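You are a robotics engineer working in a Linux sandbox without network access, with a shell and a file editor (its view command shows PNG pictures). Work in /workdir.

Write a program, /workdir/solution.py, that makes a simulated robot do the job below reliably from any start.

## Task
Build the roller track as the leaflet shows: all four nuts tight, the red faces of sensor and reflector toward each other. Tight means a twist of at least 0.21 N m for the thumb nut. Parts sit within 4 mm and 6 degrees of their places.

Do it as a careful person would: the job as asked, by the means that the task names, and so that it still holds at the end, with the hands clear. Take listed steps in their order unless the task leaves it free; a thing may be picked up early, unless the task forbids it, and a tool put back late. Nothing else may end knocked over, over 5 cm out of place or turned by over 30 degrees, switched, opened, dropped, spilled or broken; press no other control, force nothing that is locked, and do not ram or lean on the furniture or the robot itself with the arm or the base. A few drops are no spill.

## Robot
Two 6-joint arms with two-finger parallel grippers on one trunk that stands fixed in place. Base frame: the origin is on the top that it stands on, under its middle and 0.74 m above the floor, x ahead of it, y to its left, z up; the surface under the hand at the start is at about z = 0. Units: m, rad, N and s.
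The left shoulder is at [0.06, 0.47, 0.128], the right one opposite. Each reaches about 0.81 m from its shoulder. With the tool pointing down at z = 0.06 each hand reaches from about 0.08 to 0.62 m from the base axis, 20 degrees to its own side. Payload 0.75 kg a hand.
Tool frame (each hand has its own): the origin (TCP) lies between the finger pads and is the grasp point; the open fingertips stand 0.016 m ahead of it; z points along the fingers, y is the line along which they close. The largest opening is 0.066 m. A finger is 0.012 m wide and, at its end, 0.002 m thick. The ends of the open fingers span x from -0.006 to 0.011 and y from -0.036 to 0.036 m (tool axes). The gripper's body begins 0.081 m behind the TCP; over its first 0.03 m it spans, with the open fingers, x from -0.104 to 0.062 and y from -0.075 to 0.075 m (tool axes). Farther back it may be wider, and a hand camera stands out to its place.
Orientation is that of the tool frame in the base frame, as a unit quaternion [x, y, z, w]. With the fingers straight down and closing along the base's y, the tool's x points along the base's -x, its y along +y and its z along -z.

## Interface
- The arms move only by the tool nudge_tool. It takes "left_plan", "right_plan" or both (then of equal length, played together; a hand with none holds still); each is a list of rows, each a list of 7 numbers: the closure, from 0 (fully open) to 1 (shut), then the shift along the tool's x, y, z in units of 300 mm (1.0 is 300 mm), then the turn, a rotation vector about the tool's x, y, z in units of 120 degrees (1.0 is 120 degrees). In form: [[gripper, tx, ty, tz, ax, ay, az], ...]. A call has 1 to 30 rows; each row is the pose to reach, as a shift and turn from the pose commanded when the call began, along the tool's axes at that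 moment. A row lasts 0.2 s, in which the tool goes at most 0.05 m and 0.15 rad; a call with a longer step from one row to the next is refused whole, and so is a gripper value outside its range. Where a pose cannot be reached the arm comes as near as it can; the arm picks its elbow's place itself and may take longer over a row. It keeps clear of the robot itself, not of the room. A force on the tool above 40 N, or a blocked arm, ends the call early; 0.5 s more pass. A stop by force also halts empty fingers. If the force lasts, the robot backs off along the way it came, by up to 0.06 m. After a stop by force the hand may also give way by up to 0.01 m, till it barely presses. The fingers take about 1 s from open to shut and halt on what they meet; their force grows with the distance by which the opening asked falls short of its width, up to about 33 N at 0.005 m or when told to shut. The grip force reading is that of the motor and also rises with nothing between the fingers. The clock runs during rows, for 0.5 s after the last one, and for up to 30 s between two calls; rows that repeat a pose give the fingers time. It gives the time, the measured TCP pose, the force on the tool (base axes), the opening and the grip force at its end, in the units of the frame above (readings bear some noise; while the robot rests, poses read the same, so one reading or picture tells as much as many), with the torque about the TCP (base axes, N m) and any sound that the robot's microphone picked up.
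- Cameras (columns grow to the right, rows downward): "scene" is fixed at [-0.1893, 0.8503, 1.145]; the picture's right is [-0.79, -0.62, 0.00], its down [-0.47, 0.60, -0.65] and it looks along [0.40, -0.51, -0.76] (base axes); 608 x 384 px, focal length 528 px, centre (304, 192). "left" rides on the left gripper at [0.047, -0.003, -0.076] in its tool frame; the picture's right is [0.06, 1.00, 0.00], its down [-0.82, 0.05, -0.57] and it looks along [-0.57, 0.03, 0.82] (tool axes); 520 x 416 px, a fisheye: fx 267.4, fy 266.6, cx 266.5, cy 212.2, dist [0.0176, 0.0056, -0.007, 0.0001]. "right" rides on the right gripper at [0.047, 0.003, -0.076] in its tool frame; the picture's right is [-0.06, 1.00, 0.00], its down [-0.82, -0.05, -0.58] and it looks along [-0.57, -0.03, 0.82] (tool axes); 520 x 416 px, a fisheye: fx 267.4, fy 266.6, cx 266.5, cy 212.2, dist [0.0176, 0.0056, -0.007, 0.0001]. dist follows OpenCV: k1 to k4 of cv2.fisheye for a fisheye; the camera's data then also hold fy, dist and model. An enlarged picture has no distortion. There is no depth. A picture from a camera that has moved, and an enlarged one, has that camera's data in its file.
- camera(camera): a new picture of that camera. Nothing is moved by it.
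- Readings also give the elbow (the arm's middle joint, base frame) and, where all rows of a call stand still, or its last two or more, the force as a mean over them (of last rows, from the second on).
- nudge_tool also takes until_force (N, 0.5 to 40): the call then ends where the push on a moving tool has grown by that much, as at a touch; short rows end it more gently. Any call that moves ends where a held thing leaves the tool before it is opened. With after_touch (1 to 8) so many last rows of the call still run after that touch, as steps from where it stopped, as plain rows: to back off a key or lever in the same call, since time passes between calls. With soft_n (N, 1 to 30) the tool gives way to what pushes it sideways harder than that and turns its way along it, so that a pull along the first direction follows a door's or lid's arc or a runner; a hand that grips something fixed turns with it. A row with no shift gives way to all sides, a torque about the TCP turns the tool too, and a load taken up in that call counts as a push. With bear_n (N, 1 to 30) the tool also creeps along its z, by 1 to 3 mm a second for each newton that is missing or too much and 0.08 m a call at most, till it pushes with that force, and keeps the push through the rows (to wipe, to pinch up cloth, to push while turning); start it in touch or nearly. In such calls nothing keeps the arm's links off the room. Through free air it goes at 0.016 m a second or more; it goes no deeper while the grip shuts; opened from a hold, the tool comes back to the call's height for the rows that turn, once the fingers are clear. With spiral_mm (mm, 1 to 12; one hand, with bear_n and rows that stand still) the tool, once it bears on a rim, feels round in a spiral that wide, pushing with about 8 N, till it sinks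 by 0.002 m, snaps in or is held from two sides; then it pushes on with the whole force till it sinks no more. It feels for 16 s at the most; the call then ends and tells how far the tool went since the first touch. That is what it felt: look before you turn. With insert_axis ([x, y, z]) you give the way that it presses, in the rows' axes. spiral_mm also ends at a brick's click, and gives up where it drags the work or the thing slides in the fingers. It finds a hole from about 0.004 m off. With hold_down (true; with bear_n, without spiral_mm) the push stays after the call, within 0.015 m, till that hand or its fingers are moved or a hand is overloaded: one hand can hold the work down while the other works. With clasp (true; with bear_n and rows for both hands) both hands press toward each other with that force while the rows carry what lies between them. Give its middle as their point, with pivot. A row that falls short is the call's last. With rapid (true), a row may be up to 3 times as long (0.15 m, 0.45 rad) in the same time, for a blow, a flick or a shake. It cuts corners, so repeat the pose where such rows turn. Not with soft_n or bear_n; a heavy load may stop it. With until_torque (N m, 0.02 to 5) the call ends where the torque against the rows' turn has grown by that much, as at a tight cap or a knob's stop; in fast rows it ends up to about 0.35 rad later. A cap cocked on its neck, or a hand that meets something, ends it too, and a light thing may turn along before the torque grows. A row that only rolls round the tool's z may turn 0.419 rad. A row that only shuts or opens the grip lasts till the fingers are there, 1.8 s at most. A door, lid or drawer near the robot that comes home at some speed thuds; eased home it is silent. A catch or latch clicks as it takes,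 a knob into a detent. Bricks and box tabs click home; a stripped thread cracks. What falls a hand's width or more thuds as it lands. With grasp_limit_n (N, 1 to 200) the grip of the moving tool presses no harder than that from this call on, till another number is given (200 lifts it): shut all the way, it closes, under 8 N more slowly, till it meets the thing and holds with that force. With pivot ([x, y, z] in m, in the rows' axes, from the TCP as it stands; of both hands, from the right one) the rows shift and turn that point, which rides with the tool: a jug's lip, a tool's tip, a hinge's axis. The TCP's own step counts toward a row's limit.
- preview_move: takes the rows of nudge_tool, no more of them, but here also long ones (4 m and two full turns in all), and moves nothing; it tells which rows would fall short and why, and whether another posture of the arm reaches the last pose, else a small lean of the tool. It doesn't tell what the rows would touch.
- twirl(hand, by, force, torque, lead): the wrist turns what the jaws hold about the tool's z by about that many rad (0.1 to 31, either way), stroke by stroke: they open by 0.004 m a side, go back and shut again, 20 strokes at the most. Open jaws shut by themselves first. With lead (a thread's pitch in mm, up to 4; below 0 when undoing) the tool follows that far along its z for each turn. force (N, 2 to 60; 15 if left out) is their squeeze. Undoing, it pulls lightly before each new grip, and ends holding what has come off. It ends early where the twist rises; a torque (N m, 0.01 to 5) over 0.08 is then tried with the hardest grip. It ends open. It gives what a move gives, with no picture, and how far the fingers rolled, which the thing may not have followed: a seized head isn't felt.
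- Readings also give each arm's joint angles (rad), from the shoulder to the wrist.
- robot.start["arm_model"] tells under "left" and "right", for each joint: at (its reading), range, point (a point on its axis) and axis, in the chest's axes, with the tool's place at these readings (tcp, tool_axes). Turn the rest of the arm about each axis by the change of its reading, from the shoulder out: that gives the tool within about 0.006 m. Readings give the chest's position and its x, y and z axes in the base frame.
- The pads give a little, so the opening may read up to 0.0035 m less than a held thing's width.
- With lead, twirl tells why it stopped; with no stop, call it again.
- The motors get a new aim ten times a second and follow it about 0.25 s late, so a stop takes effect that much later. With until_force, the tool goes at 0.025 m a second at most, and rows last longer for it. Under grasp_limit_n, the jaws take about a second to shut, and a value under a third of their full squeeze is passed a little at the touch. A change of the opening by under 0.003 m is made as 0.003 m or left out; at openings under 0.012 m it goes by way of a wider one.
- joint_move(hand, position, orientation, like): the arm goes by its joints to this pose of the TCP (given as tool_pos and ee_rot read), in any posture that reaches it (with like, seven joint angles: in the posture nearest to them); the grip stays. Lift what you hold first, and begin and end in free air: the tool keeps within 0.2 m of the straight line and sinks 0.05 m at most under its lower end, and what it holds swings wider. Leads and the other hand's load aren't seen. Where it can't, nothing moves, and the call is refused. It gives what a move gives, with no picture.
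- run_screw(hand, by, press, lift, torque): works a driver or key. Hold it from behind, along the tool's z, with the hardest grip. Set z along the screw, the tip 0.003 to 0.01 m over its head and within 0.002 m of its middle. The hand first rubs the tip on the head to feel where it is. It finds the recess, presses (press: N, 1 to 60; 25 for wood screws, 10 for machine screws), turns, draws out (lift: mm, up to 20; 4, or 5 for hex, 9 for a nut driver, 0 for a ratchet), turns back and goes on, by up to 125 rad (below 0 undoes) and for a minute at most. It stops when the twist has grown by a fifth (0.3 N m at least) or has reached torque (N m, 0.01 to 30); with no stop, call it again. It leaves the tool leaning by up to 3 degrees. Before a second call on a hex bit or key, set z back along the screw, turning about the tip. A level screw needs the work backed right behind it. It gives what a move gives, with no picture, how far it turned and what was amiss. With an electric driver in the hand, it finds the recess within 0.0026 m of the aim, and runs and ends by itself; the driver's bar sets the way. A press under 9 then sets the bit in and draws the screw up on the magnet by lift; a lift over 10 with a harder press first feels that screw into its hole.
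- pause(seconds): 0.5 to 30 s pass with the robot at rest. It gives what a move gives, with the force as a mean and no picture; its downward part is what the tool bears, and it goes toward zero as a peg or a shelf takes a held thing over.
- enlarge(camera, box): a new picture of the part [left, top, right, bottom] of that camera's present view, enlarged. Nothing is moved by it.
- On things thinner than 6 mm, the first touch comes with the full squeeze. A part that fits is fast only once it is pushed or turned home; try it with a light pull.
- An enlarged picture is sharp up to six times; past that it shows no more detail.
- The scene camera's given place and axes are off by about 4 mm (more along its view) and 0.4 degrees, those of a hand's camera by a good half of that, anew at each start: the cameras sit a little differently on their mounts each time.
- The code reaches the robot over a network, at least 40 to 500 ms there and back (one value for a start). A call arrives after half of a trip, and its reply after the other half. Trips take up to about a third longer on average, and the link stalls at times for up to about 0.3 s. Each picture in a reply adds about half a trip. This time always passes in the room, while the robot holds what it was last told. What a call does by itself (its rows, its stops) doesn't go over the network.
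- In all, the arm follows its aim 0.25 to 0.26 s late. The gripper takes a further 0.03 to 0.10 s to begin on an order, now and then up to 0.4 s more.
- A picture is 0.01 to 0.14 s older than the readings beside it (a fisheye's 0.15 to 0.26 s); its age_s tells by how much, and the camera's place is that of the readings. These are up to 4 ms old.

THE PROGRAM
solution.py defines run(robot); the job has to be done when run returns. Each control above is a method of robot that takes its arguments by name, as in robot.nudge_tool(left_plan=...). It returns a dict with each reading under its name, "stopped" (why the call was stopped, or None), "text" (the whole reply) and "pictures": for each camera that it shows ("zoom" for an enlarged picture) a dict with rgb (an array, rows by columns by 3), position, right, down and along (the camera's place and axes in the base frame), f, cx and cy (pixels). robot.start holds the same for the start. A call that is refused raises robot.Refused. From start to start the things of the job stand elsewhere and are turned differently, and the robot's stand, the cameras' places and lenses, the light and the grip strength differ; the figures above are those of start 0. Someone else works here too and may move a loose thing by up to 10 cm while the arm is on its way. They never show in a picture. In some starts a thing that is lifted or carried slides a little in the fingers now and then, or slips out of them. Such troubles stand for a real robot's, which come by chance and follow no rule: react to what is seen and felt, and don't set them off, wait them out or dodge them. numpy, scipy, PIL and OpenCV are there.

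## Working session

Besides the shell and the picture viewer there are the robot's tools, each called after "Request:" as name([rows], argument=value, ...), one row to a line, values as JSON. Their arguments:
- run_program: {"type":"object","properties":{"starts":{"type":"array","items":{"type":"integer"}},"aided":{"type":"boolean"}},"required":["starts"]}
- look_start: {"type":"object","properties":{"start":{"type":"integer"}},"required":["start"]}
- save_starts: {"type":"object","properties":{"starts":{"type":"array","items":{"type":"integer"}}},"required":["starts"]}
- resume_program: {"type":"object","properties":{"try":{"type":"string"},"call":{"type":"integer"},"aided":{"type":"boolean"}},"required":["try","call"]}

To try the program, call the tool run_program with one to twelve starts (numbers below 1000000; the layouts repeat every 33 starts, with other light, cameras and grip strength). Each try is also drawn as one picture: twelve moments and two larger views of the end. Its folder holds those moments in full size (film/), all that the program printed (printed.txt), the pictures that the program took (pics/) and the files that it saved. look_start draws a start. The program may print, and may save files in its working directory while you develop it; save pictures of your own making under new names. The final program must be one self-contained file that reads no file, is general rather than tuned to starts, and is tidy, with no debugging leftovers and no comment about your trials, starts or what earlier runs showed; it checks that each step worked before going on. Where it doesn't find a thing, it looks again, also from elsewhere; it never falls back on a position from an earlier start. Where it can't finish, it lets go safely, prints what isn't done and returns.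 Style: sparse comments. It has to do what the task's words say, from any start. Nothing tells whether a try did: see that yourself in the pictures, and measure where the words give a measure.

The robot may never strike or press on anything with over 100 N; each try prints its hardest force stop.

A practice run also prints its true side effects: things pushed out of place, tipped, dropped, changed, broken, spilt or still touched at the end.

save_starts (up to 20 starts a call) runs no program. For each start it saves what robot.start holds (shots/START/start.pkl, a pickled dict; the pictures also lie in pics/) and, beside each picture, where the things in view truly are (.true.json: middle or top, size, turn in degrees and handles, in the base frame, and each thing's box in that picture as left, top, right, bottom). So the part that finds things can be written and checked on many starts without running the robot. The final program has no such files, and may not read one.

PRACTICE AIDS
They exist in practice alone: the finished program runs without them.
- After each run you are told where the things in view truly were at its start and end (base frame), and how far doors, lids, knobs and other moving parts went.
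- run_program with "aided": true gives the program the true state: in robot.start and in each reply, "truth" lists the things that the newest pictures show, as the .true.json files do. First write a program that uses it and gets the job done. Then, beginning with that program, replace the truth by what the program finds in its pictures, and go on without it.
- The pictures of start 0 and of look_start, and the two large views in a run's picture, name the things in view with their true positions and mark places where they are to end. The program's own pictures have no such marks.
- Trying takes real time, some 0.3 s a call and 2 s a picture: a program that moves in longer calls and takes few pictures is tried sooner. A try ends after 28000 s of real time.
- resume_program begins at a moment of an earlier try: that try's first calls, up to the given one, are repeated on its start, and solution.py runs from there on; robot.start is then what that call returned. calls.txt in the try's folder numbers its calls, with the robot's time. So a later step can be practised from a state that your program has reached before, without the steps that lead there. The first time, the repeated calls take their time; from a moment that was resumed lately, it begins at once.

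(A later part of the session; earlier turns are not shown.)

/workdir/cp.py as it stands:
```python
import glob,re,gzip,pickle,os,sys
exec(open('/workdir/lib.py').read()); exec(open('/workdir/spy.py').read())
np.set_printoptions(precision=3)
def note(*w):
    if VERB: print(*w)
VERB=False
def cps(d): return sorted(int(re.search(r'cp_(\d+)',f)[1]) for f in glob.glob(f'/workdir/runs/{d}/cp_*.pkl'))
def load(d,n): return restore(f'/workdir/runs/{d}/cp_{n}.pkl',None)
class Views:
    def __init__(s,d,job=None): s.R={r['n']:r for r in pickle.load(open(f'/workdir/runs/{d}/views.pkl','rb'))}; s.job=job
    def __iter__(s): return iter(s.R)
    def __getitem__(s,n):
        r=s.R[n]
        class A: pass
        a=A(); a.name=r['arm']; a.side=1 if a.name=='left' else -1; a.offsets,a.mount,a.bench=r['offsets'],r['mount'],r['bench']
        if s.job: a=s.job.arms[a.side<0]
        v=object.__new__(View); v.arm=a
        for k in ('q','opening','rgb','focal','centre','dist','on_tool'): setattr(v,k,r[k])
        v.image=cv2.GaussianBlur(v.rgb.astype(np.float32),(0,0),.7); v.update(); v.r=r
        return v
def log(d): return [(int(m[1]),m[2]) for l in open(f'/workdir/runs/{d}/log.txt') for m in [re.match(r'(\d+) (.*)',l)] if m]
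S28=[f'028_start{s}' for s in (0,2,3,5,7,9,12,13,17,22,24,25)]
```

```bash
cd /workdir; grep -n "==" runs/033_start20/log.txt | head -30; cat lg.py; python lg.py 033_start20 90 330 | cut -c1-190 | head -120
```

```text
29:59 == right roller -> [ 0.177 -0.006] 0.8 tilt 0
37:79 == left rail -> far rail 0.7 tilt 16
65:118 == left rail -> near rail 0.0 tilt 0
206:292 == left rail -> near rail 0.0 tilt 0
311:443 == left rail -> near rail 0.1 tilt 8
416:593 == left rail -> near rail 0.1 tilt 8
557:766 == left rail -> near rail 0.1 tilt 8
680:929 == left rail -> near rail 0.2 tilt 8
809:1096 == left rail -> near rail 0.4 tilt 16
945:1268 == left rail -> near rail 0.4 tilt 16
import sys,re
d,a,b=sys.argv[1],int(sys.argv[2]),int(sys.argv[3]); skip=sys.argv[4] if len(sys.argv)>4 else None
for l in open(f'runs/{d}/log.txt'):
    m=re.match(r'(\d+) ',l)
    if m and a<=int(m[1])<=b and not(skip and re.search(skip,l)): print(re.sub(r' +',' ',l.rstrip()).replace('[ ','[')[:125])
91 in hand rail 142 0.88 [0.7 0. 0. 0.6 -5.1 -1.8]
94 in hand rail 139 0.81 [1.2 0.1 -0.3 -1. -12.4 -1.3]
94 plate 83 0.93 [-0.2 -0. -0. ]
98 above [-0.8 0.2 3.5 -0.8 1. 3.9]
100 in hand rail 140 0.79 [1.2 0.2 -0.4 -2.7 -24.3 0.7]
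100 plate 77 0.94 [-0.3 0. -0.2]
100 level 0.007 [-1.6 -0.2 5.8 -1.6 -0.2 4.6] [1.1 -1.2 5.8]
102 in hand rail 138 0.81 [1. 0.2 0.1 -2.1 -22.9 1. ]
102 plate 87 0.94 [-0.1 -0.2 0. ]
106 above [0.2 0.1 3.4 0.2 -0.9 5. ]
108 in hand rail 138 0.83 [1.3 0.2 -0. -2.5 -23.7 0.8]
108 plate 78 0.95 [-0.2 0. -0.1]
108 level 0.007 [0.6 -0.1 0.6 0.6 -0.5 1.3] [1.8 -1.1 1.8]
110 in hand rail 138 0.83 [1.5 0.2 -0.3 -2. -25. 1.5]
110 plate 75 0.95 [-0.2 0. -0.2]
110 level 0.018 [0.8 -0.2 -1.3 0.8 0.3 -1.9] [3.8 -3.7 1.5]
112 in hand rail 139 0.87 [1.4 0.2 -0.5 -2.3 -25.8 1.6]
112 plate 64 0.92 [-0.3 -0. -0.1]
112 level 0.04 [0.8 -0.2 2.4 0.8 0.3 1.2] [1.9 -1.1 2.1]
114 in hand rail 138 0.89 [1.6 0.1 -0.1 -1.2 -28.4 2.2]
114 plate 76 0.78 [-0.3 0. 0.6]
114 level 0.08 [0.7 -0. 0.9 0.7 0.3 0.6] [1.8 -1.2 3.1]
118 confirm rail 137 0.95 0.96 False [0.9 0.4 -0.3 0.1 -0.6 -1.7]
118 == left rail -> near rail 0.0 tilt 0
121 refine rail 168 0.63 0.63 [-0.4 -0.2 0.1 -0. -0.1 -2.5]
124 refine rail 156 0.57 0.57 [0.4 0.8 0.5 0.2 -0.7 -2. ]
124 joint [-0.3 -0.3 0.5 0.2 -0.3 5.6] -0.2
127 grip [-1.5 -1.7 1.7 -1.3 -4.8 -7.4] [-1.8 -1.4 1.8 -2.7 -6.5 4.8] 0.0176
130 in hand rail 170 0.72 [0.3 0.1 -0.2 -0.1 -21.3 -0.9]
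133 in hand rail 170 0.67 [-0.2 -0.2 -0.6 5.6 -17.1 1.3]
133 plate 96 0.94 [0.1 -0.1 0.1]
137 above [-0.7 -0.2 0.5 -0.7 0.2 0.8]
139 in hand rail 169 0.66 [0.2 -0.1 -0.2 4. -17.9 1.5]
139 plate 94 0.94 [0.1 -0.2 0.2]
139 level 0.007 [0.1 0.6 4.3 0.1 0.5 2.8] [1.5 -4.2 2.5]
141 in hand rail 171 0.72 [-0.6 -0.2 -0.2 6.4 0.5 1.4]
141 plate 94 0.94 [0.1 -0.1 0.2]
141 level 0.007 [-1.4 0.1 -0.1 -1.4 0.1 4.4] [-3.6 8.2 -0.6]
143 in hand rail 170 0.65 [-0.9 -0.3 -0.2 4.8 21.2 4.6]
143 plate 94 0.94 [-0.1 -0.3 0.2]
143 level 0.007 [-0.6 1.3 -5.1 -0.4 0.2 4.1] [2.6 -3.4 4. ]
145 in hand rail 170 0.67 [-0.3 -0.1 -0. -0.3 5.4 2. ]
145 plate 98 0.94 [0.3 -0. 0.2]
149 above [-0.8 -0. 1.4 -0.8 0.2 3.1]
151 in hand rail 171 0.62 [0.9 -0.2 -0.2 -0.2 -17.7 2.3]
151 plate 94 0.94 [0. -0.1 0.1]
151 level 0.007 [1.6 -0.4 3.8 1.7 -0.3 -2.6] [2.9 -5.7 3.1]
153 in hand rail 170 0.57 [-0.7 -0.5 -0.3 -0.4 18.6 -2.2]
153 plate 94 0.94 [0.2 -0.1 0.2]
153 level 0.007 [-1.2 -2.2 -3.4 -1.1 -0.7 0.2] [-2.3 5.8 -3.2]
155 in hand rail 171 0.47 [0.5 -0.4 0.8 3.6 11.3 -12.3]
155 plate 93 0.94 [0.2 -0.2 0.2]
155 level 0.018 [0.4 -3. 2.3 0.4 1. 2.3] [1.9 -4.5 2.9]
157 in hand rail 151 0.28 [-0.4 0.3 -0.3 -4.4 53.8 7.6]
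157 plate 83 0.92 [-0. -0.4 0.2]
157 level 0.04 [0.6 -3.9 3.2 0.7 1.4 1.1] [1.5 -3.2 3.9]
159 in hand rail 168 0.31 [-0.5 -0.1 0.1 5.1 5.6 1.8]
159 plate 87 0.82 [-0.3 -0.5 0.1]
159 level 0.08 [9.8 1.1 33. 10.3 3.1 17.9] [-2.5 5.9 26.9]
161 in hand rail 171 0.25 [0.8 -0.5 0.1 6.6 -16. -5.6]
161 plate 96 0.94 [0.3 -0.2 0.2]
165 above [0.1 -0.4 0.7 0.1 0. 0.7]
167 in hand rail 146 0.66 SLID [-5.7 -0.2 2.9 -1.8 340.2 -2.8]
167 plate 97 0.93 [-0.1 -0.2 0.1]
167 level 0.007 [-10.9 -1.6 -35.3 2.7 0.7 46.2] [1.5 -0.7 0.8]
169 in hand rail 146 0.61 [-0.1 -0.1 -0. -3. -7.4 1.7]
169 plate 84 0.97 [-0.1 -0. 0.5]
173 above [3.4 0.6 2. 3.4 -0.7 3. ]
175 in hand rail 147 0.62 [-0.3 0.1 -0.1 -3.6 2.2 6.2]
175 plate 84 0.98 [-0.3 -0.1 0.6]
175 level 0.007 [3.5 0.9 2.2 3.5 -0.8 4.4] [1.7 -2.2 4.8]
177 in hand rail 141 0.65 [-0.3 0.1 0.1 -4.3 24.2 6.2]
177 plate 84 0.98 [-0.2 -0.2 0.7]
177 level 0.007 [3.5 0.1 -3. 3.6 -0.8 4.2] [1.7 -3.2 3.4]
179 in hand rail 145 0.43 [-0.4 -0.4 0.4 3.3 -4.6 -2. ]
179 plate 84 0.97 [-0.3 -0.2 0.6]
179 level 0.007 [3.6 -0.5 -0.8 3.6 0.1 -2.3] [1. -2.6 2.4]
181 in hand rail 136 0.39 [0.4 -0.6 0.8 7.3 40.9 -3.1]
181 plate 84 0.96 [-0.2 -0.2 0.8]
181 level 0.018 [4.5 -1. -4.4 4.7 0.1 5.7] [0. 0. 3.6]
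183 in hand rail 136 0.33 [-0.2 -0.7 0.6 9.3 53.9 -5.7]
183 plate 85 0.96 [-0.5 0. 0.6]
183 level 0.018 [3.9 0.7 -10.1 4.2 0.7 2.8] [1.2 -1.9 3.8]
185 in hand rail 137 0.28 [0. 0.2 0.7 -3.2 34.2 3.9]
185 plate 80 0.94 [-0.4 -0.3 0.4]
185 level 0.04 [2.3 1.8 -1.4 2.4 1.2 2. ] [0.8 -1.9 3.7]
187 in hand rail 136 0.27 [-0.4 -0.3 0.3 4. 44.2 -10.5]
187 plate 69 0.91 [-0.3 -0.1 0.6]
187 level 0.08 [15.5 5.9 32.1 15.8 2.7 19.1] [-0.7 2.8 27.3]
189 in hand rail 122 0.69 SLID [-3.8 -0.1 14. 6.1 302.7 -3. ]
189 plate 0 0.0 [0. -0. 0.]
193 above [0.9 0.5 3.6 0.9 -0.1 3.7]
195 in hand rail 133 0.78 SLID [7.5 -0.1 -9.2 -8. 143.1 -0.4]
195 plate 0 0.0 [0. -0. 0.]
195 level 0.007 [9.6 2.9 -18.6 11.5 1. 12.7] [1.6 0.1 9.7]
197 in hand rail 134 0.52 [-0.3 0. -0.1 -1.7 -14.8 -5.5]
197 plate 0 0.0 [0. -0. 0.]
201 above [-1.8 2.3 5.3 -1.8 0.2 4.5]
203 in hand rail 136 0.68 [0.1 0.7 -0.7 -3.3 -3.3 -9.3]
203 plate 0 0.0 [0. -0. 0.]
203 level 0.007 [-0.8 5.6 13.8 -0.8 1.8 11.6] [0.8 5.8 22.7]
205 in hand rail 137 0.64 [-0.1 0.4 -0.4 -5.4 -3.9 -15.7]
205 plate 0 0.0 [0. -0. 0.]
209 above [1.9 -1. 7.9 1.9 -0.5 5.6]
211 in hand rail 133 0.65 [-0.1 0.2 -0.7 -0.4 -1. 0.3]
211 plate 0 0.0 [0. -0. 0.]
211 level 0.007 [5. 6. 18.3 5.2 -1.4 11.9] [-2.7 8.3 22. ]
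213 in hand rail 134 0.67 [0.1 -0. -0.8 -0.9 -1.8 0.1]
213 plate 0 0.0 [0. -0. 0.]
217 above [-5.2 -2.5 5.2 -5.2 -0.1 5. ]
219 in hand rail 134 0.66 [0.2 0.1 -1.1 2.5 2.9 -3.3]
219 plate 0 0.0 [0. -0. 0.]
219 level 0.007 [-2.6 4.5 16.4 -2.5 1. 11. ] [-0.2 6. 23.2]
221 in hand rail 133 0.67 [0.1 0.2 -0.7 0. -0.4 -1.7]
221 plate 0 0.0 [0. -0. 0.]
225 above [-0.7 -1.1 8.2 -0.6 1.9 5.1]
227 in hand rail 134 0.66 [0.1 0.2 -1. -1.3 4. -1.4]
227 plate 0 0.0 [0. -0. 0.]
227 level 0.007 [0.4 7.3 18.2 0.5 2.8 10.9] [-0.3 5.9 24.5]
229 in hand rail 134 0.65 [0.1 -0.1 -0.8 2. 2.8 -6.2]
```

```bash
cd /workdir; cat vw2.py; timeout 100 python vw2.py 033_start20 118 133 139 159 ; ls runs/033_start20/film | head -20
```

```text
exec(open('cp.py').read())
import off
def show(v,over=True):
    im=np.clip((v.rgb/v.arm.bench)**.7*[150,170,150]*1.1,0,255).astype('u1')[...,::-1].copy(); r=v.r
    L=[(Part(k,T,*f[1:]),T,(0,200,0)) for k,T,*f in r['parts'] or []] if not r['held'] else [(Part(r['held'][0],np.eye(4),*r['held'][2:]),v.tool@inv(r['held'][1]),(0,0,255))]
    for p,T,c in L*over:
        for u in v.project(apply(T,p.edges(apply(inv(T),v.T[:3,3])).arrays()[0])):
            if 0<=u[0]<519 and 0<=u[1]<415: im[int(u[1]+.5),int(u[0]+.5)]=c
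    cv2.putText(im,str(r['n']),(4,16),0,.6,(0,255,255),2); return im
if __name__=='__main__':
    V=Views(sys.argv[1]); N=[int(n) for n in sys.argv[2:]]
    off.tile([show(V[n]) for n in N],min(len(N),int(os.environ.get('COLS',3))),sc=float(os.environ.get('SC',1)))
00_0s.png
01_55s.png
02_121s.png
03_243s.png
04_388s.png
05_594s.png
06_857s.png
07_1056s.png
08_1300s.png
09_1691s.png
10_2087s.png
11_2519s.png
```

View /workdir/v/a.png

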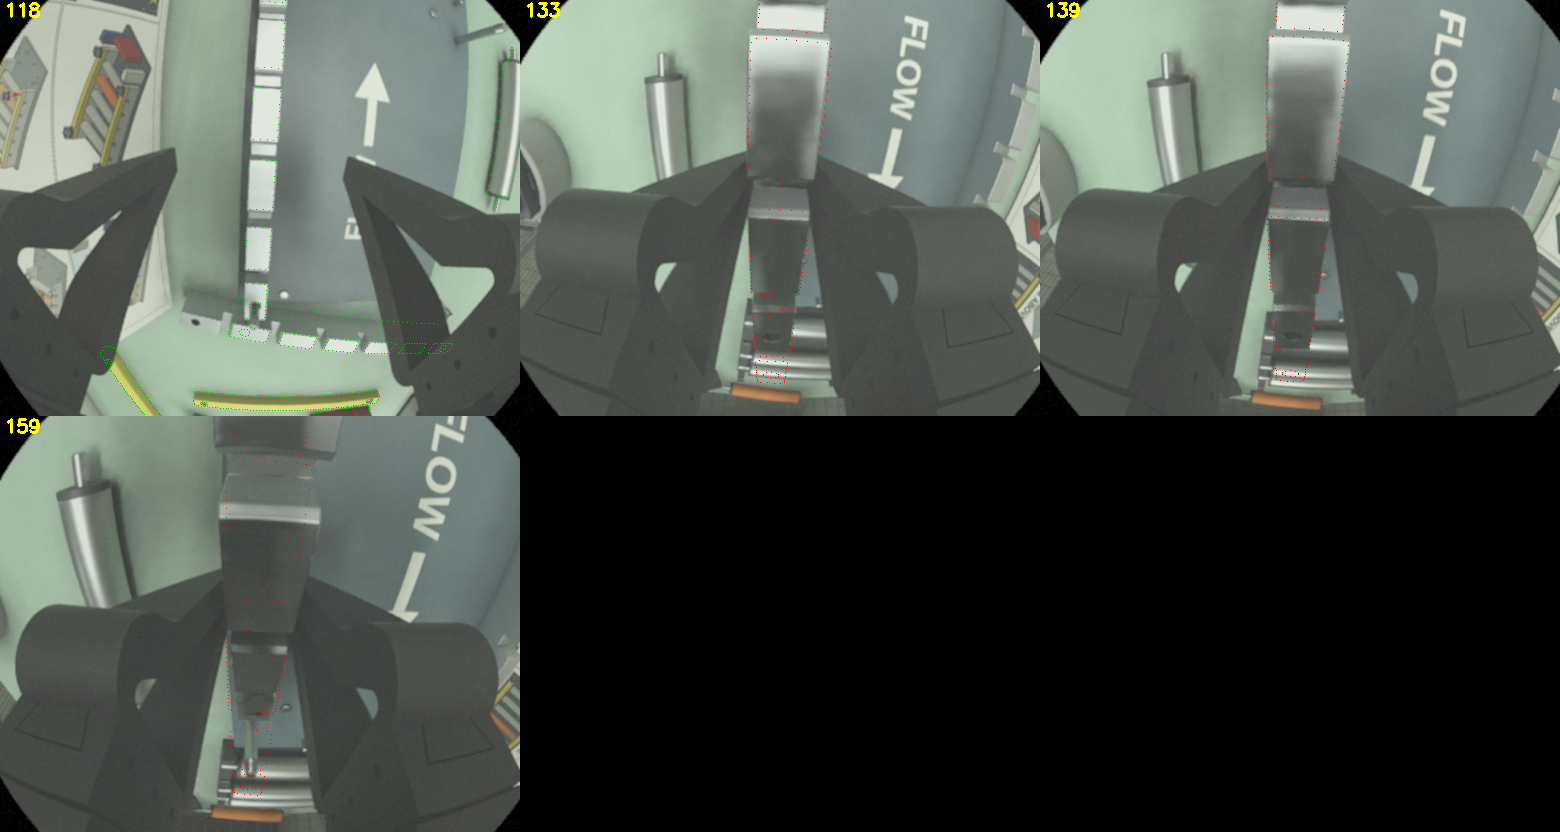

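```bash
cd /workdir; head -30 runs/033_start20/log.txt | cut -c1-200; cat src/d_parts.py
```

```text
55   candidates strip 0:0.90(0.610,0.462) 0:0.83(0.377,0.405)
55 found strip 0 [0.61  0.462 0.006] 0.9
55 found strip 0 [0.377 0.405 0.006] 0.83
55   candidates rail 0:0.80(0.273,0.336) 0:0.47(0.351,0.238) 0:0.32(0.344,-0.201) 0:0.26(0.339,-0.349) 0:0.25(0.346,-0.054) 0:0.24(0.336,-0.302)
55 found rail 0 [0.273 0.336 0.017] 0.8
59   candidates rail 0:0.54(0.322,0.243) 0:0.21(0.482,0.230) 0:0.19(0.511,0.182) 0:0.16(0.230,0.278) 0:0.15(0.487,0.208) 0:0.14(0.489,0.186)
59 found rail 0 [0.322 0.243 0.019] 0.54
59   candidates brake roller 0:0.76(0.263,-0.516)
59 found brake roller 0 [ 0.263 -0.516  0.012] 0.76
59   candidates end stop 0:0.89(0.287,0.455)
59 found end stop 0 [0.287 0.455 0.029] 0.89
59   candidates sensor 0:0.72(0.514,0.483)
59 face sensor 0 0.82
59 found sensor 0 [0.514 0.483 0.037] 0.72
59   candidates reflector 0:0.81(0.389,0.509)
59 face reflector 0 -1.84
59 found reflector 0 [0.389 0.509 0.037] 0.81
59   candidates nut 0:0.94(0.570,-0.363) 0:0.93(0.500,-0.314) 0:0.91(0.471,-0.217) 0:0.90(0.677,-0.318)
59 found nut 0 [ 0.57  -0.363  0.009] 0.94
59 found nut 0 [ 0.5   -0.314  0.009] 0.93
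59 found nut 0 [ 0.471 -0.217  0.009] 0.91
59 found nut 0 [ 0.677 -0.318  0.009] 0.9
59   candidates roller 0:0.74(0.381,-0.039) 0:0.74(0.316,-0.304) 0:0.66(0.310,-0.347) 0:0.60(0.324,-0.201)
59 found roller 0 [ 0.381 -0.039  0.025] 0.74
59 found roller 0 [ 0.316 -0.304  0.023] 0.74
59 found roller 0 [ 0.31  -0.347  0.024] 0.66
59 found roller 0 [ 0.324 -0.201  0.029] 0.6
59 parts 16
59 == right roller -> [ 0.177 -0.006] 0.8 tilt 0
62 refine roller 60 0.54 0.74 [ 0.1 -0.3 -0.3 -0.  -5.  -1.3]
# ---------------------------------------------------------------- the parts
# A part's frame lies in the middle of its underside, x along its length; a red face looks along +y.

SIZES = {"rail": (0.28, 0.018, 0.04), "strip": (0.28, 0.018, 0.016), "roller": (0.188, 0.028, 0.028),
         "brake roller": (0.188, 0.028, 0.028), "nut": (0.032, 0.032, 0.018), "end stop": (0.1, 0.02, 0.062),
         "sensor": (0.034, 0.022, 0.075), "reflector": (0.034, 0.022, 0.075)}
SLOTS = np.arange(-2, 3) * 0.048
ROLLER_RADIUS, ROLLER_BODY, ROLLER_CAP = 0.014, 0.0765, 0.003
HOLES = {"rail": (0.125, 0.005), "strip": (0.125, 0.005), "end stop": (0.035, 0.00375), "sensor": (0.01, 0.00375), "reflector": (0.01, 0.00375)}
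HOUSINGS = ("sensor", "reflector")
TIP = np.array([0.004, 0.0, 0.016])
# A part stands upright, or lies toppled on its broad or its narrow side; what was its top then points along +y.
LIES = (np.eye(4), rot_x(-PI / 2), rot_x(-PI / 2) @ rot_z(PI / 2))


def lies(kind):
    return range(3 if kind in HOUSINGS else 2 if kind in HOLES else 1)


class Part:
    def __init__(self, kind, T, lie=0):
        self.kind, self.T, self.lie = kind, T, lie
        self.size = np.abs(LIES[lie][:3, :3] @ SIZES[kind])
        self.low, self.high = self.size * [-0.5, -0.5, 0], self.size * [0.5, 0.5, 1]
        self.upright = shift(z=self.size[2] / 2) @ LIES[lie] @ shift(z=-SIZES[kind][2] / 2)
        self.round = "roller" in kind
        self.fitted = self.refound = False
        self.faced = kind == "strip" if lie else kind not in HOUSINGS
        self.belief = 1.0
        self.tried = []
        self.points = np.concatenate([lattice(low, high, 0.014) for _, low, high in self.boxes()])

    @property
    def middle(self):
        return apply(self.T, self.size * [0, 0, 0.5])

    def boxes(self, T=None):
        T = self.T if T is None else T
        if self.round:
            return [(T, np.array([-ROLLER_BODY, -0.014, 0]), np.array([ROLLER_BODY, 0.014, 0.024])),
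                    (T, np.array([-0.094, -0.004, 0.01]), np.array([0.094, 0.004, 0.018]))]
        return [(T, self.low, self.high)]

    def overlaps(self, other):
        return distances(apply(self.T, self.points), other.boxes()).min() < -0.004 or norm(self.middle - other.middle) < 0.015

    def evidence(self, fit):
        """How well a fit bears the part out, from 0 to 1. A bright roller shows most clearly at its two caps."""
        if self.kind != "roller":
            return fit.score
        caps = [fit.agree[np.abs(fit.points[:, 0] - s * (ROLLER_BODY - ROLLER_CAP)) < 1e-5] for s in (1, -1)]
        caps = [cap.sum() / (len(cap) + 2) for cap in caps if len(cap) > 3] or [fit.score / 2]
        return 0.3 * fit.score + 0.45 * min(caps) + 0.25 * max(caps)

    def edges(self, eye):
        edges = Edges()
        if self.round:
            roller_edges(edges, eye, "orange" if self.kind == "brake roller" else "dark")
        elif self.kind == "nut":
            nut_edges(edges, eye)
        elif self.kind == "rail" and not self.lie:
            rail_edges(edges, eye)
        elif self.kind in ("rail", "strip"):
            edges.box(eye, self.low, self.high, "yellow" if self.kind == "strip" else "any")
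        else:
            near = norm(eye - self.size * [0, 0, 0.5]) < 0.2
            paint = {"end stop": "red", "sensor": "any" if near else "blue", "reflector": "any"}[self.kind]
            edges.box(eye, self.low + [0.0003, 0.0003, 0], self.high - 0.0003, paint, step=0.003, rounding=0.0018)
            for a, b, outward in facing_sides(eye, self.high - 0.0008):
                edges.line(a, b, outward - UP, "any" if near else "light")
            if near and self.kind in HOUSINGS and not self.lie:
                housing_edges(edges, eye, self.kind, self.faced)
        if self.lie:
            toppled_edges(edges, eye, self)
        elif self.kind in ("rail", "strip"):
            for x in (-0.125, 0.125):
                edges.hole(np.array([x, 0, self.size[2]]), 0.005)
        return edges


def toppled_edges(edges, eye, part):
    """What tells the top of a toppled part from its underside: holes, slots and the seam."""
    x, y, z = part.high
    apart, radius = HOLES[part.kind]
    for side in (-1, 1) if part.kind in ("rail", "strip") else (-1,):
        for s in (-1, 1):
            centre = apply(part.upright, [s * apart, 0, 0]) * [1, -side, 1]
            if unit(eye - centre)[1] * side > 0.3:
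                edges.hole(centre, radius, axis=[0, 1, 0])
    if part.kind not in ("rail", "strip"):
        edges.line((0.002 - x, 0.018 - y, z - 0.0003), (x - 0.002, 0.018 - y, z - 0.0003), (0, 1, 0), "seam", step=0.002)
    for slot in SLOTS if part.kind == "rail" else ():
        corners = np.array([(0.0045, y - 0.002, z), (0.0045, y - 0.014, z), (-0.0045, y - 0.014, z), (-0.0045, y - 0.002, z)]) + [slot, 0, 0]
        for a, b in zip(corners, corners[1:]):
            edges.line(a, b, np.cross(b - a, UP), "any", step=0.002)


def facing_sides(eye, corner):
    """The level edges round a box at the height of its corner that face the eye, with their outward directions."""
    corners = np.array([(-1, -1, 1), (1, -1, 1), (1, 1, 1), (-1, 1, 1)]) * corner
    sides = [(a, b, np.cross(unit(b - a), UP)) for a, b in zip(corners, np.roll(corners, -1, 0))]
    return [(a, b, outward) for a, b, outward in sides if unit(eye - a) @ outward > 0.1]


def housing_edges(edges, eye, kind, faced):
    """The seam above the foot of a sensor or reflector, and its red marks."""
    for a, b, _ in facing_sides(eye, np.array([0.0167, 0.0107, 0.018])):
        edges.line(0.9 * a + 0.1 * b, 0.1 * a + 0.9 * b, -UP, "seam", step=0.002)
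    if faced and kind == "sensor" and eye[2] > 0.09:
        edges.polygon([(-0.0035, 0.0035), (0.0035, 0.0035), (0.0035, 0.0105), (-0.0035, 0.0105)], 0.0757, "warm", step=0.0015)
    if faced and kind == "reflector" and eye[1] > 0.025:
        corners = np.array([(-0.014, 0.012, 0.0325), (0.014, 0.012, 0.0325), (0.014, 0.012, 0.0725), (-0.014, 0.012, 0.0725)])
        for a, b in zip(corners, np.roll(corners, -1, 0)):
            edges.line(a, b, np.cross(b - a, [0, -1, 0]), "warm", step=0.003)


def roller_edges(edges, eye, paint):
    centre, x = np.array([0, 0, ROLLER_RADIUS]), np.array([1.0, 0, 0])
    body = ROLLER_BODY - ROLLER_CAP
    edges.rod(eye, centre - body * x, centre + body * x, ROLLER_RADIUS, "any" if paint == "dark" and norm(eye) < 0.2 else paint,
              step=0.012 if paint == "dark" and norm(eye) > 0.2 else 0.005)
    facing = np.arctan2(eye[2] - centre[2], eye[1]) + np.linspace(-0.6, 0.6, 9)
    outward = np.c_[0 * facing, np.cos(facing), np.sin(facing)]
    for s in (1, -1):
        edges.add(centre + ROLLER_RADIUS * outward + s * body * x, np.cross(x, outward), s * x, "light" if paint == "dark" else paint)
        hidden_length = max(0.0, 0.011 * (ROLLER_BODY - s * eye[0]) / norm(eye[1:] - centre[1:]))
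        if hidden_length < 0.011:
            shine = centre + 0.003 * outward[4]
            edges.rod(eye, shine + s * (ROLLER_BODY + hidden_length + 0.002) * x, shine + s * 0.0925 * x, 0.0016, "light", step=0.0025)
            edges.add(centre + s * 0.0937 * x + 0.0034 * outward[3:6], np.cross(x, outward[3:6]), s * x, "light")


def nut_edges(edges, eye):
    a = np.arange(48) * PI / 24
    outline = (0.0146 + 0.0014 * np.cos(6 * a))[:, None] * np.c_[np.cos(a), np.sin(a), 0 * a]
    along = unit(np.roll(outline, -1, 0) - np.roll(outline, 1, 0))
    outward = np.cross(along, UP)
    sight = unit(eye - outline)
    near, radial = (sight * outward).sum(1) > 0, (sight * unit(outline)).sum(1) > 0
    outline[:, 2] = np.where(near, 0.0005, 0.0168)
    clear = near == radial
    edges.add(outline[clear], along[clear], outward[clear], "dark")
    edges.hole(np.array([0, 0, 0.018]), 0.004, 12)


def rail_edges(edges, eye):
    cuts = np.r_[-0.1398, np.add.outer(SLOTS, [-0.0067, 0.0067]).ravel(), 0.1398].reshape(-1, 2)
    for a, b in cuts:
        step = 0.002 if norm(eye - [(a + b) / 2, 0, 0.04]) < 0.09 else 0.004
        edges.polygon([(a, -0.0088), (b, -0.0088), (b, 0.0088), (a, 0.0088)], 0.04, "any", step=step)
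    for x in SLOTS[norm(np.c_[SLOTS, 0 * SLOTS, 0 * SLOTS + 0.04] - eye) < 0.16]:
        slope = (eye[0] - x) / (eye[2] - 0.04)
        for s in (1, -1):
            if s * slope < 0.5:
                edges.line((x + 0.0045 * s, -0.008, 0.038), (x + 0.0045 * s, 0.008, 0.038), (s, 0, 0), "any", step=0.003)
            if abs(slope) < 0.45 and abs(eye[1]) < 0.03:
                ends = np.clip(np.array([-0.004, 0.004]) - 0.012 * slope, -0.004, 0.004) + x
                edges.line((ends[0], 0.0088 * s, 0.026), (ends[1], 0.0088 * s, 0.026), (0, s, 0), "any", step=0.0012)
    if abs(eye[1]) > 0.015:
        s = np.sign(eye[1])
        edges.line((-0.14, 0.009 * s, 0), (0.14, 0.009 * s, 0), (0, s, -1), "any", step=0.008)
```

```bash
cd /workdir; cat src/e_find.py; cat cp.py
```

```text
# ------------------------------------------------------------ finding parts

# The patches by which a part is spotted from above: colour class, level, half length and half width.
LOOKS = {"strip": [("yellow", 0.016, 0.14, 0.009)], "rail": [("white", 0.04, 0.14, 0.009)],
         "brake roller": [("orange", 0.02, 0.073, 0.014)], "end stop": [("red", 0.062, 0.05, 0.01)],
         "sensor": [("blue", 0.075, 0.017, 0.011)], "reflector": [("white", 0.075, 0.017, 0.011), ("grey", 0.035, 0.017, 0.011)],
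         "nut": [("black", 0.014, 0.013, 0.013)],
         "roller": [("steel", 0.037, 0.073, 0.007), ("steel", 0.027, 0.073, 0.007), ("grey", 0.02, 0.075, 0.012)]}
COUNTS = {"strip": 2, "rail": 2, "brake roller": 1, "end stop": 1, "sensor": 1, "reflector": 1, "nut": 4, "roller": 4}
SURE, LIKELY, DOUBTFUL = 0.55, 0.45, 0.25


def looks(kind, lie):
    if not lie:
        return LOOKS[kind]
    x, y, z = Part(kind, np.eye(4), lie).high
    return [(paint, z, x, y) for paint in {"rail": ("white", "grey"), "reflector": ("white", "grey", "red")}.get(kind, LOOKS[kind][0][:1])]


def patch(length, width, gap=0.003, rim=0.006):
    a, b = length + gap, width + gap
    return [(-length, length, -0.8 * width, 0.8 * width, 1.0), (-length, length, b, b + rim, -0.3), (-length, length, -b - rim, -b, -0.3),
            (a, a + rim, -width, width, -0.25), (-a - rim, -a, -width, width, -0.25)]


def best_views(views, part, count):
    """The views that show a part best: near, whole and from above."""
    points = apply(part.T, part.points)

    def merit(view):
        ray = view.T[:3, 3] - part.middle
        return view.sees(view.project(points)).mean() ** 2 * ramp(ray[2] / norm(ray), 0.2, 0.8) / (norm(ray) + 0.1)
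    merits = [merit(view) for view in views]
    return [views[i] for i in np.argsort(merits)[::-1][:count] if merits[i] > 0.25 * max(merits) > 0]


def showing(view, T, points, boxes):
    """How well the points would show in a view like this one if it were taken with the tool at T, from 0 to 1."""
    eye = apply(T @ inv(view.tool), view.T[:3, 3])
    ray = eye - points
    seen = view.sees(view.project(apply(view.tool @ inv(T), points))) & ~hidden(eye, points, boxes)
    return seen * ramp(ray[:, 2] / norm(ray), 0.4, 0.85) * ramp(norm(ray), 0.55, 0.18)


def resting(part, distance, angle, height=0.0005):
    """The covariance of a part that lies on something, its place known to about distance and angle."""
    if part.round:
        return spread(distance, distance, 0.0015, 1e-4, 0.02, angle)
    propped = 0.002 + 0.2 * norm(part.T[2, :2]) * (part.lie > 0)
    return spread(distance, distance, 0.0015 if part.size[0] > 0.2 or propped > 0.01 else height, propped, propped, angle)


def face(part, views, boxes):
    """Turns a part's frame so that its red face, or the top of a toppled part, looks along +y. False if the views don't tell."""
    sign = slots_shown if part.kind == "rail" else seam_shown if part.lie else red_shown
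    evidence = sum(s * sign(part, T, view, boxes) for view in views for s, T in ((1, part.T), (-1, part.T @ rot_z(PI))))
    note("face", part.kind, part.lie, round(evidence, 2))
    if evidence < 0:
        part.T = part.T @ rot_z(PI)
    return abs(evidence) > 0.15


def red_shown(part, T, view, boxes):
    """How strongly a view speaks for the pose T by the red face."""
    uv = view.project(apply(T, lattice((-0.01, 0.011, 0.02), (0.01, 0.011, 0.068), (0.007, 1, 0.0065))))
    ray = view.T[:3, 3] - part.middle
    weight = ramp(unit(ray) @ T[:3, 1], 0.15, 0.5) * view.sees(uv).mean() ** 2 * ramp(norm(ray), 0.7, 0.3)
    return weight * (ramp(colour("red", view.colours(uv)).mean(), 0.0, 0.12) - 0.25)


def seam_shown(part, T, view, boxes):
    """How strongly a view speaks for the pose T of a toppled box by the dark seam above its foot."""
    x, y, z = part.high
    points = apply(T, [(a, 0.018 - y + b, z) for a in np.linspace(-0.7 * x, 0.7 * x, 18) for b in np.linspace(-0.006, 0.006, 31)])
    uv, ray = view.project(points), view.T[:3, 3] - part.middle
    if not view.sees(uv).all() or hidden(view.T[:3, 3], points, boxes).any():
        return 0.0
    light = tones(view.colours(uv))[2].reshape(3, 6, 31).mean(1)
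    dip = np.median((np.minimum(light[:, :-10], light[:, 10:]) - light[:, 5:-5]).max(1))
    return ramp(unit(ray) @ T[:3, 2], 0.4, 0.7) * ramp(norm(ray), 0.45, 0.3) * ramp(dip, 0.008, 0.05)


def slots_shown(part, T, view, boxes):
    """How strongly a view speaks for the pose T of a toppled rail."""
    return Fit([view], part.edges, T, resting(part, 0.001, 0.01) + wobble(view, T), (4, 2.5), boxes).merit / 30


def distinct(found, others, belief):
    """Those of the parts found that are believed in and overlap no better one, best first."""
    chosen = []
    for part in sorted(found, key=lambda p: -p.belief):
        if part.belief > belief and not any(part.overlaps(other) for other in chosen + others):
            chosen.append(part)
    return chosen


# ----------------------------------------------------------------- the cell

LEAFLET_WIDTH, LEAFLET_DEPTH, LEAFLET_LEAN = 0.42, 0.2, np.radians(20)
CRADLE, NOTCH = np.array([0.115, 0.095]), 0.0205


def distances(points, boxes):
    """The signed distance of each point from each box (pose, low corner, high corner)."""
    T, low, high = (np.array([box[i] for box in boxes]) for i in range(3))
    local = (points[None] - T[:, None, :3, 3]) @ T[:, :3, :3]
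    d = np.maximum(low[:, None] - local, local - high[:, None])
    return norm(np.maximum(d, 0)) + np.minimum(d.max(-1), 0)


def post(T, x, y, radius, top):
    return T @ shift(x, y), np.array([-radius, -radius, 0]), np.array([radius, radius, top])


class Cell:
    """What stands on and around the bench."""

    def __init__(self, plate):
        self.plate = plate
        self.grid = Grid((0.0, plate[1, 3] - 0.8), (0.85, plate[1, 3] + 0.8), 0.003)
        self.floor = np.zeros(self.grid.xy.shape[:2], np.float32)
        self.parts = []
        self.leaflet = self.cradle = None
        self.room = np.ones(self.floor.shape, np.float32)
        self.side, self.wall = plate[1, 3] - 0.62, plate[0, 3] + 0.35

    def find_furniture(self, views):
        grid, (x, y) = self.grid, self.grid.xy.transpose(2, 0, 1)
        self.floor = ramp(grid.share(views, 0.0, "bench")[0], 0.08, 0.35).astype(np.float32)
        flat = np.maximum(self.floor, self.footprint(self.furniture(), 0.004))
        half = LEAFLET_WIDTH / 2
        foot = [(0.003, 0.03, -half, half, -1.0), (0.03, 0.1, -half, half, -0.5), (-0.015, -0.003, -half, half, 0.6),
                (0.0, 0.06, half + 0.003, half + 0.03, 0.2), (0.0, 0.06, -half - 0.03, -half - 0.003, 0.2)]
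        yaws = np.radians(np.arange(-12, 12.1, 1.5))
        behind = (np.abs(x - self.plate[0, 3] - 0.2) < 0.1) & (np.abs(y - self.plate[1, 3]) < 0.35)
        for _, *place in grid.peaks([grid.match(flat, foot, a) * behind for a in yaws], yaws, 1, 0.4, (1, 1)):
            self.leaflet = planar(place[0], place[1], 0, place[2])
        a, b = CRADLE
        frame = [(-a, a, -b, b, -1.0), (-a, a, b, b + 0.015, 0.3), (-a, a, -b - 0.015, -b, 0.3), (a, a + 0.015, -b, b, 0.2), (-a - 0.015, -a, -b, b, 0.2)]
        black = grid.share(views, 0.006, "black")[0]
        yaws = -PI / 2 + np.radians(np.arange(-24, 24.1, 2))
        scores = [grid.match(self.floor, frame, t) * ramp(grid.match(black, frame[:1], t), -0.05, -0.25) for t in yaws]
        for _, *place in grid.peaks(scores, yaws, 1, 0.5, (1, 1)):
            self.cradle = planar(place[0], place[1], 0, place[2])
        self.side = y[0][(self.floor > 0.6).sum(0) > 25].min()
        self.wall = x[:, 0][(self.floor > 0.6).sum(1) > 25].max()

    def footprint(self, boxes, margin):
        """The cells within margin of the boxes, seen from above."""
        mask = np.zeros(self.floor.shape, np.uint8)
        for T, low, high in boxes:
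            corners = apply(T, list(itertools.product(*zip(low - margin, high + margin))))
            cv2.fillConvexPoly(mask, cv2.convexHull(np.round((corners[:, :2] - self.grid.low) / self.grid.cell).astype(np.int32)[:, ::-1].copy()), 1)
        return mask > 0

    def leaflet_boxes(self):
        if self.leaflet is None:
            return []
        half = LEAFLET_WIDTH / 2 + 0.005
        return [(self.leaflet @ rot_y(LEAFLET_LEAN), np.array([-0.003, -half, 0]), np.array([LEAFLET_DEPTH, half, 0.3])),
                (self.leaflet, np.array([-0.003, -half, 0]), np.array([LEAFLET_DEPTH, half, 0.004]))]

    def cradle_boxes(self, rib=0.027):
        if self.cradle is None:
            return []
        a, b = CRADLE
        ribs = [(self.cradle @ shift(y=s * (b - 0.006)), np.array([-a, -0.006, 0]), np.array([a, 0.006, rib])) for s in (1, -1)]
        return [(self.cradle, np.array([-a, -b, 0]), np.array([a, b, 0.006]))] + ribs

    def furniture(self):
        return [(self.plate, PLATE_LOW, PLATE_HIGH)] + self.leaflet_boxes() + self.cradle_boxes()

    def find_clutter(self):
        """Large things that are no part of the job, such as bins, and all that lies off the bench."""
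        known = self.footprint(self.furniture() + [box for part in self.parts for box in part.boxes()], 0.014)
        self.floor = np.maximum(self.floor, known & ~self.footprint(self.leaflet_boxes(), 0.014))
        unknown = cv2.morphologyEx(np.uint8((self.floor < 0.5) & ~known), cv2.MORPH_CLOSE, np.ones((4, 4), np.uint8))
        clutter = cv2.morphologyEx(unknown, cv2.MORPH_OPEN, np.ones((21, 21), np.uint8))
        outside, inside = (cv2.distanceTransform(mask, cv2.DIST_L2, 5) for mask in (1 - clutter, clutter))
        self.room = (outside - inside) * self.grid.cell

    def lay(self, part, T):
        """The pose in which a part lies at the place and yaw of T. A roller or a toppled part may be propped on something low."""
        T = planar(T[0, 3], T[1, 3], 0, yaw_of(T))
        axis = np.eye(3)[part.size[:2].argmax()]
        s = np.linspace(-1, 1, 33) * (part.high @ axis - 0.001)
        supports = [(self.plate, PLATE_LOW, PLATE_HIGH)] + self.cradle_boxes(NOTCH)
        if part.lie:
            supports += [box for box in self.boxes(part) if box[2][2] < 0.03 and box[0][2, 3] < 0.004]
        aside = np.cross(axis, UP)
        inside = np.any([distances(apply(T, np.outer(s, axis) + k * part.high * aside + 0.005 * UP), supports) < 0
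                         for k in ((-0.7, 0, 0.7) if part.lie else (0,))], axis=0)
        ground = (inside * np.array([[high[2]] for _, _, high in supports])).max(0)
        if not part.round and not part.lie:
            return T @ shift(z=ground[16])
        radius = ROLLER_RADIUS * part.round
        slopes = np.linspace(-0.45, 0.45, 181)
        heights = (ground + np.where(np.abs(s) < ROLLER_BODY, radius, radius / 4) - np.outer(slopes, s)).max(1)
        best = np.argmin(heights + 1e-4 * np.abs(slopes))
        return T @ exp6(np.r_[0, 0, heights[best], aside * np.arctan(slopes[best])]) @ shift(z=-radius)

    def boxes(self, without=None):
        return [box for part in self.parts if part is not without for box in part.boxes()]

    def detect(self, kind, lie, views, count, mask):
        """Candidates within the mask for count parts of a kind: patches of the right colour, fitted with the part's edges."""
        found = []
        for paint, level, length, width in looks(kind, lie):
            if len(distinct(found, self.parts, SURE)) >= count:
                break
            yaws = [0.0] if kind == "nut" else np.arange(0, PI, min(0.2, 0.007 / max(length, width)))
            share = self.grid.share(views, level, paint)[0]
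            scores = [self.grid.match(share, patch(length, width), yaw) * mask for yaw in yaws]
            for score, x, y, yaw in self.grid.peaks(scores, yaws, count + 7, 0.15, (1.2 * length, max(0.018, width))):
                part = Part(kind, planar(x, y, 0, yaw), lie)
                sure = distinct(found, self.parts, SURE)
                starts = [part.T] + [part.T @ rot_z(PI)] * (lie > 0)
                if part.round:
                    starts += [part.T @ shift(d) for d in (-0.014, -0.007, 0.007, 0.014)]
                elif length < 0.02:
                    starts += [part.T @ rot_z(a) for a in (-0.35, 0.35)]
                laid = [self.lay(part, T) for T in starts]
                part.T = laid[0]
                starts = laid + starts * int(lie > 0 and part.T[2, 3] > 0)
                near = best_views(views, part, 4)
                if near and len(sure) < count and not any(part.overlaps(other) for other in sure):
                    prior = resting(part, 0.004, min(0.2, 0.004 / max(length, width)))
                    fit = max((Fit(near, part.edges, T, prior, (7, 4, 2.5), self.boxes()) for T in starts), key=part.evidence)
                    part.T, part.belief = fit.T, score ** 0.3 * (part.evidence(fit) * fit.seen / (fit.seen + 3)) ** 0.7
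                    found.append(part)
        return found

    def open_ground(self):
        """Where a loose part may lie, from 0 to 1."""
        taken = self.footprint(self.boxes(), 0.003)
        flat = np.maximum(self.floor, self.footprint(self.furniture(), 0.0) | taken)
        within = np.minimum(*[norm(self.grid.xy - shoulder(side)[:2]) for side in (1, -1)]) < 0.8
        return (within & ~(taken | self.footprint(self.leaflet_boxes(), 0.0))) * ramp(cv2.blur(flat, (33, 33)), 0.1, 0.55)

    def missing(self, kind):
        return COUNTS[kind] - sum(part.kind == kind for part in self.parts)

    def before(self, seat, seats):
        """The cell as it will be when the seat's turn has come."""
        cell = copy.copy(self)
        cell.parts = self.parts + [Part(other.kind, self.plate @ other.T) for other in seats[:seats.index(seat)] if not other.part]
        return cell


def in_fingers(part, held, view, last):
    """Fits a part that the tool took at the pose held. Gives the fit and whether the part has slid since."""
    tips = held @ shift(*TIP)
    A = np.zeros((6, 6))
    A[:3, :3] = A[3:, 3:] = tips[:3, :3]
    A[:3, 3:] = np.cross(np.eye(3), tips[:3, 3]) @ tips[:3, :3]
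    A[3] *= not part.round
    guess = view.tool @ inv(held)
    firm, loose = (A @ spread(*s) @ A.T + spread(*[1e-5] * 6)
                   for s in ((0.0009, 0.0006, 0.0009, 0.012, 0.03, 0.012), (0.01, 0.0007, 0.015, 0.02, 0.2, 0.06)))
    rng = np.random.default_rng(0)

    def search(covariance, best, count, reaches):
        for _ in range(count):
            start = best.T @ exp6(rng.multivariate_normal(np.zeros(6), covariance[1]))
            best = max(best, Fit([view], part.edges, guess, covariance[0], reaches, start=start), key=lambda fit: fit.merit)
        return best
    steady = max((Fit([view], part.edges, guess, firm, reaches, start=T) for T in (guess, view.tool @ inv(last))
                  for reaches in ((10, 6, 4, 2.5), (4, 2.5))), key=lambda fit: fit.merit)
    steady = search((firm, firm * 0.5), steady, 6, (4, 2.5))
    slid = Fit([view], part.edges, guess, loose, (14, 9, 6, 4, 2.5), start=view.tool @ inv(last))
    if max(steady.score, slid.score) < 0.6:
        slid = search((loose, loose * 0.5), slid, 40, (14, 9, 6, 4, 2.5))
    slid = search((loose, firm), slid, 6, (4, 2.5))
    tips = apply(inv(slid.T) @ view.tool, TIP)
    plausible = slid.score > 0.5 and -0.004 < tips[2] < part.size[2] and np.all(np.abs(tips[:2]) < part.high[:2] + 0.003)
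    return (slid, True) if plausible and slid.merit > steady.merit + 0.08 * steady.seen + 2 else (steady, False)


import glob,re,gzip,pickle,os,sys
exec(open('/workdir/lib.py').read()); exec(open('/workdir/spy.py').read())
np.set_printoptions(precision=3)
def note(*w):
    if VERB: print(*w)
VERB=False
def cps(d): return sorted(int(re.search(r'cp_(\d+)',f)[1]) for f in glob.glob(f'/workdir/runs/{d}/cp_*.pkl'))
def load(d,n): return restore(f'/workdir/runs/{d}/cp_{n}.pkl',None)
class Views:
    def __init__(s,d,job=None): s.R={r['n']:r for r in pickle.load(open(f'/workdir/runs/{d}/views.pkl','rb'))}; s.job=job
    def __iter__(s): return iter(s.R)
    def __getitem__(s,n):
        r=s.R[n]
        class A: pass
        a=A(); a.name=r['arm']; a.side=1 if a.name=='left' else -1; a.offsets,a.mount,a.bench=r['offsets'],r['mount'],r['bench']
        if s.job: a=s.job.arms[a.side<0]
        v=object.__new__(View); v.arm=a
        for k in ('q','opening','rgb','focal','centre','dist','on_tool'): setattr(v,k,r[k])
        v.image=cv2.GaussianBlur(v.rgb.astype(np.float32),(0,0),.7); v.update(); v.r=r
        return v
def log(d): return [(int(m[1]),m[2]) for l in open(f'/workdir/runs/{d}/log.txt') for m in [re.match(r'(\d+) (.*)',l)] if m]
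S28=[f'028_start{s}' for s in (0,2,3,5,7,9,12,13,17,22,24,25)]
```

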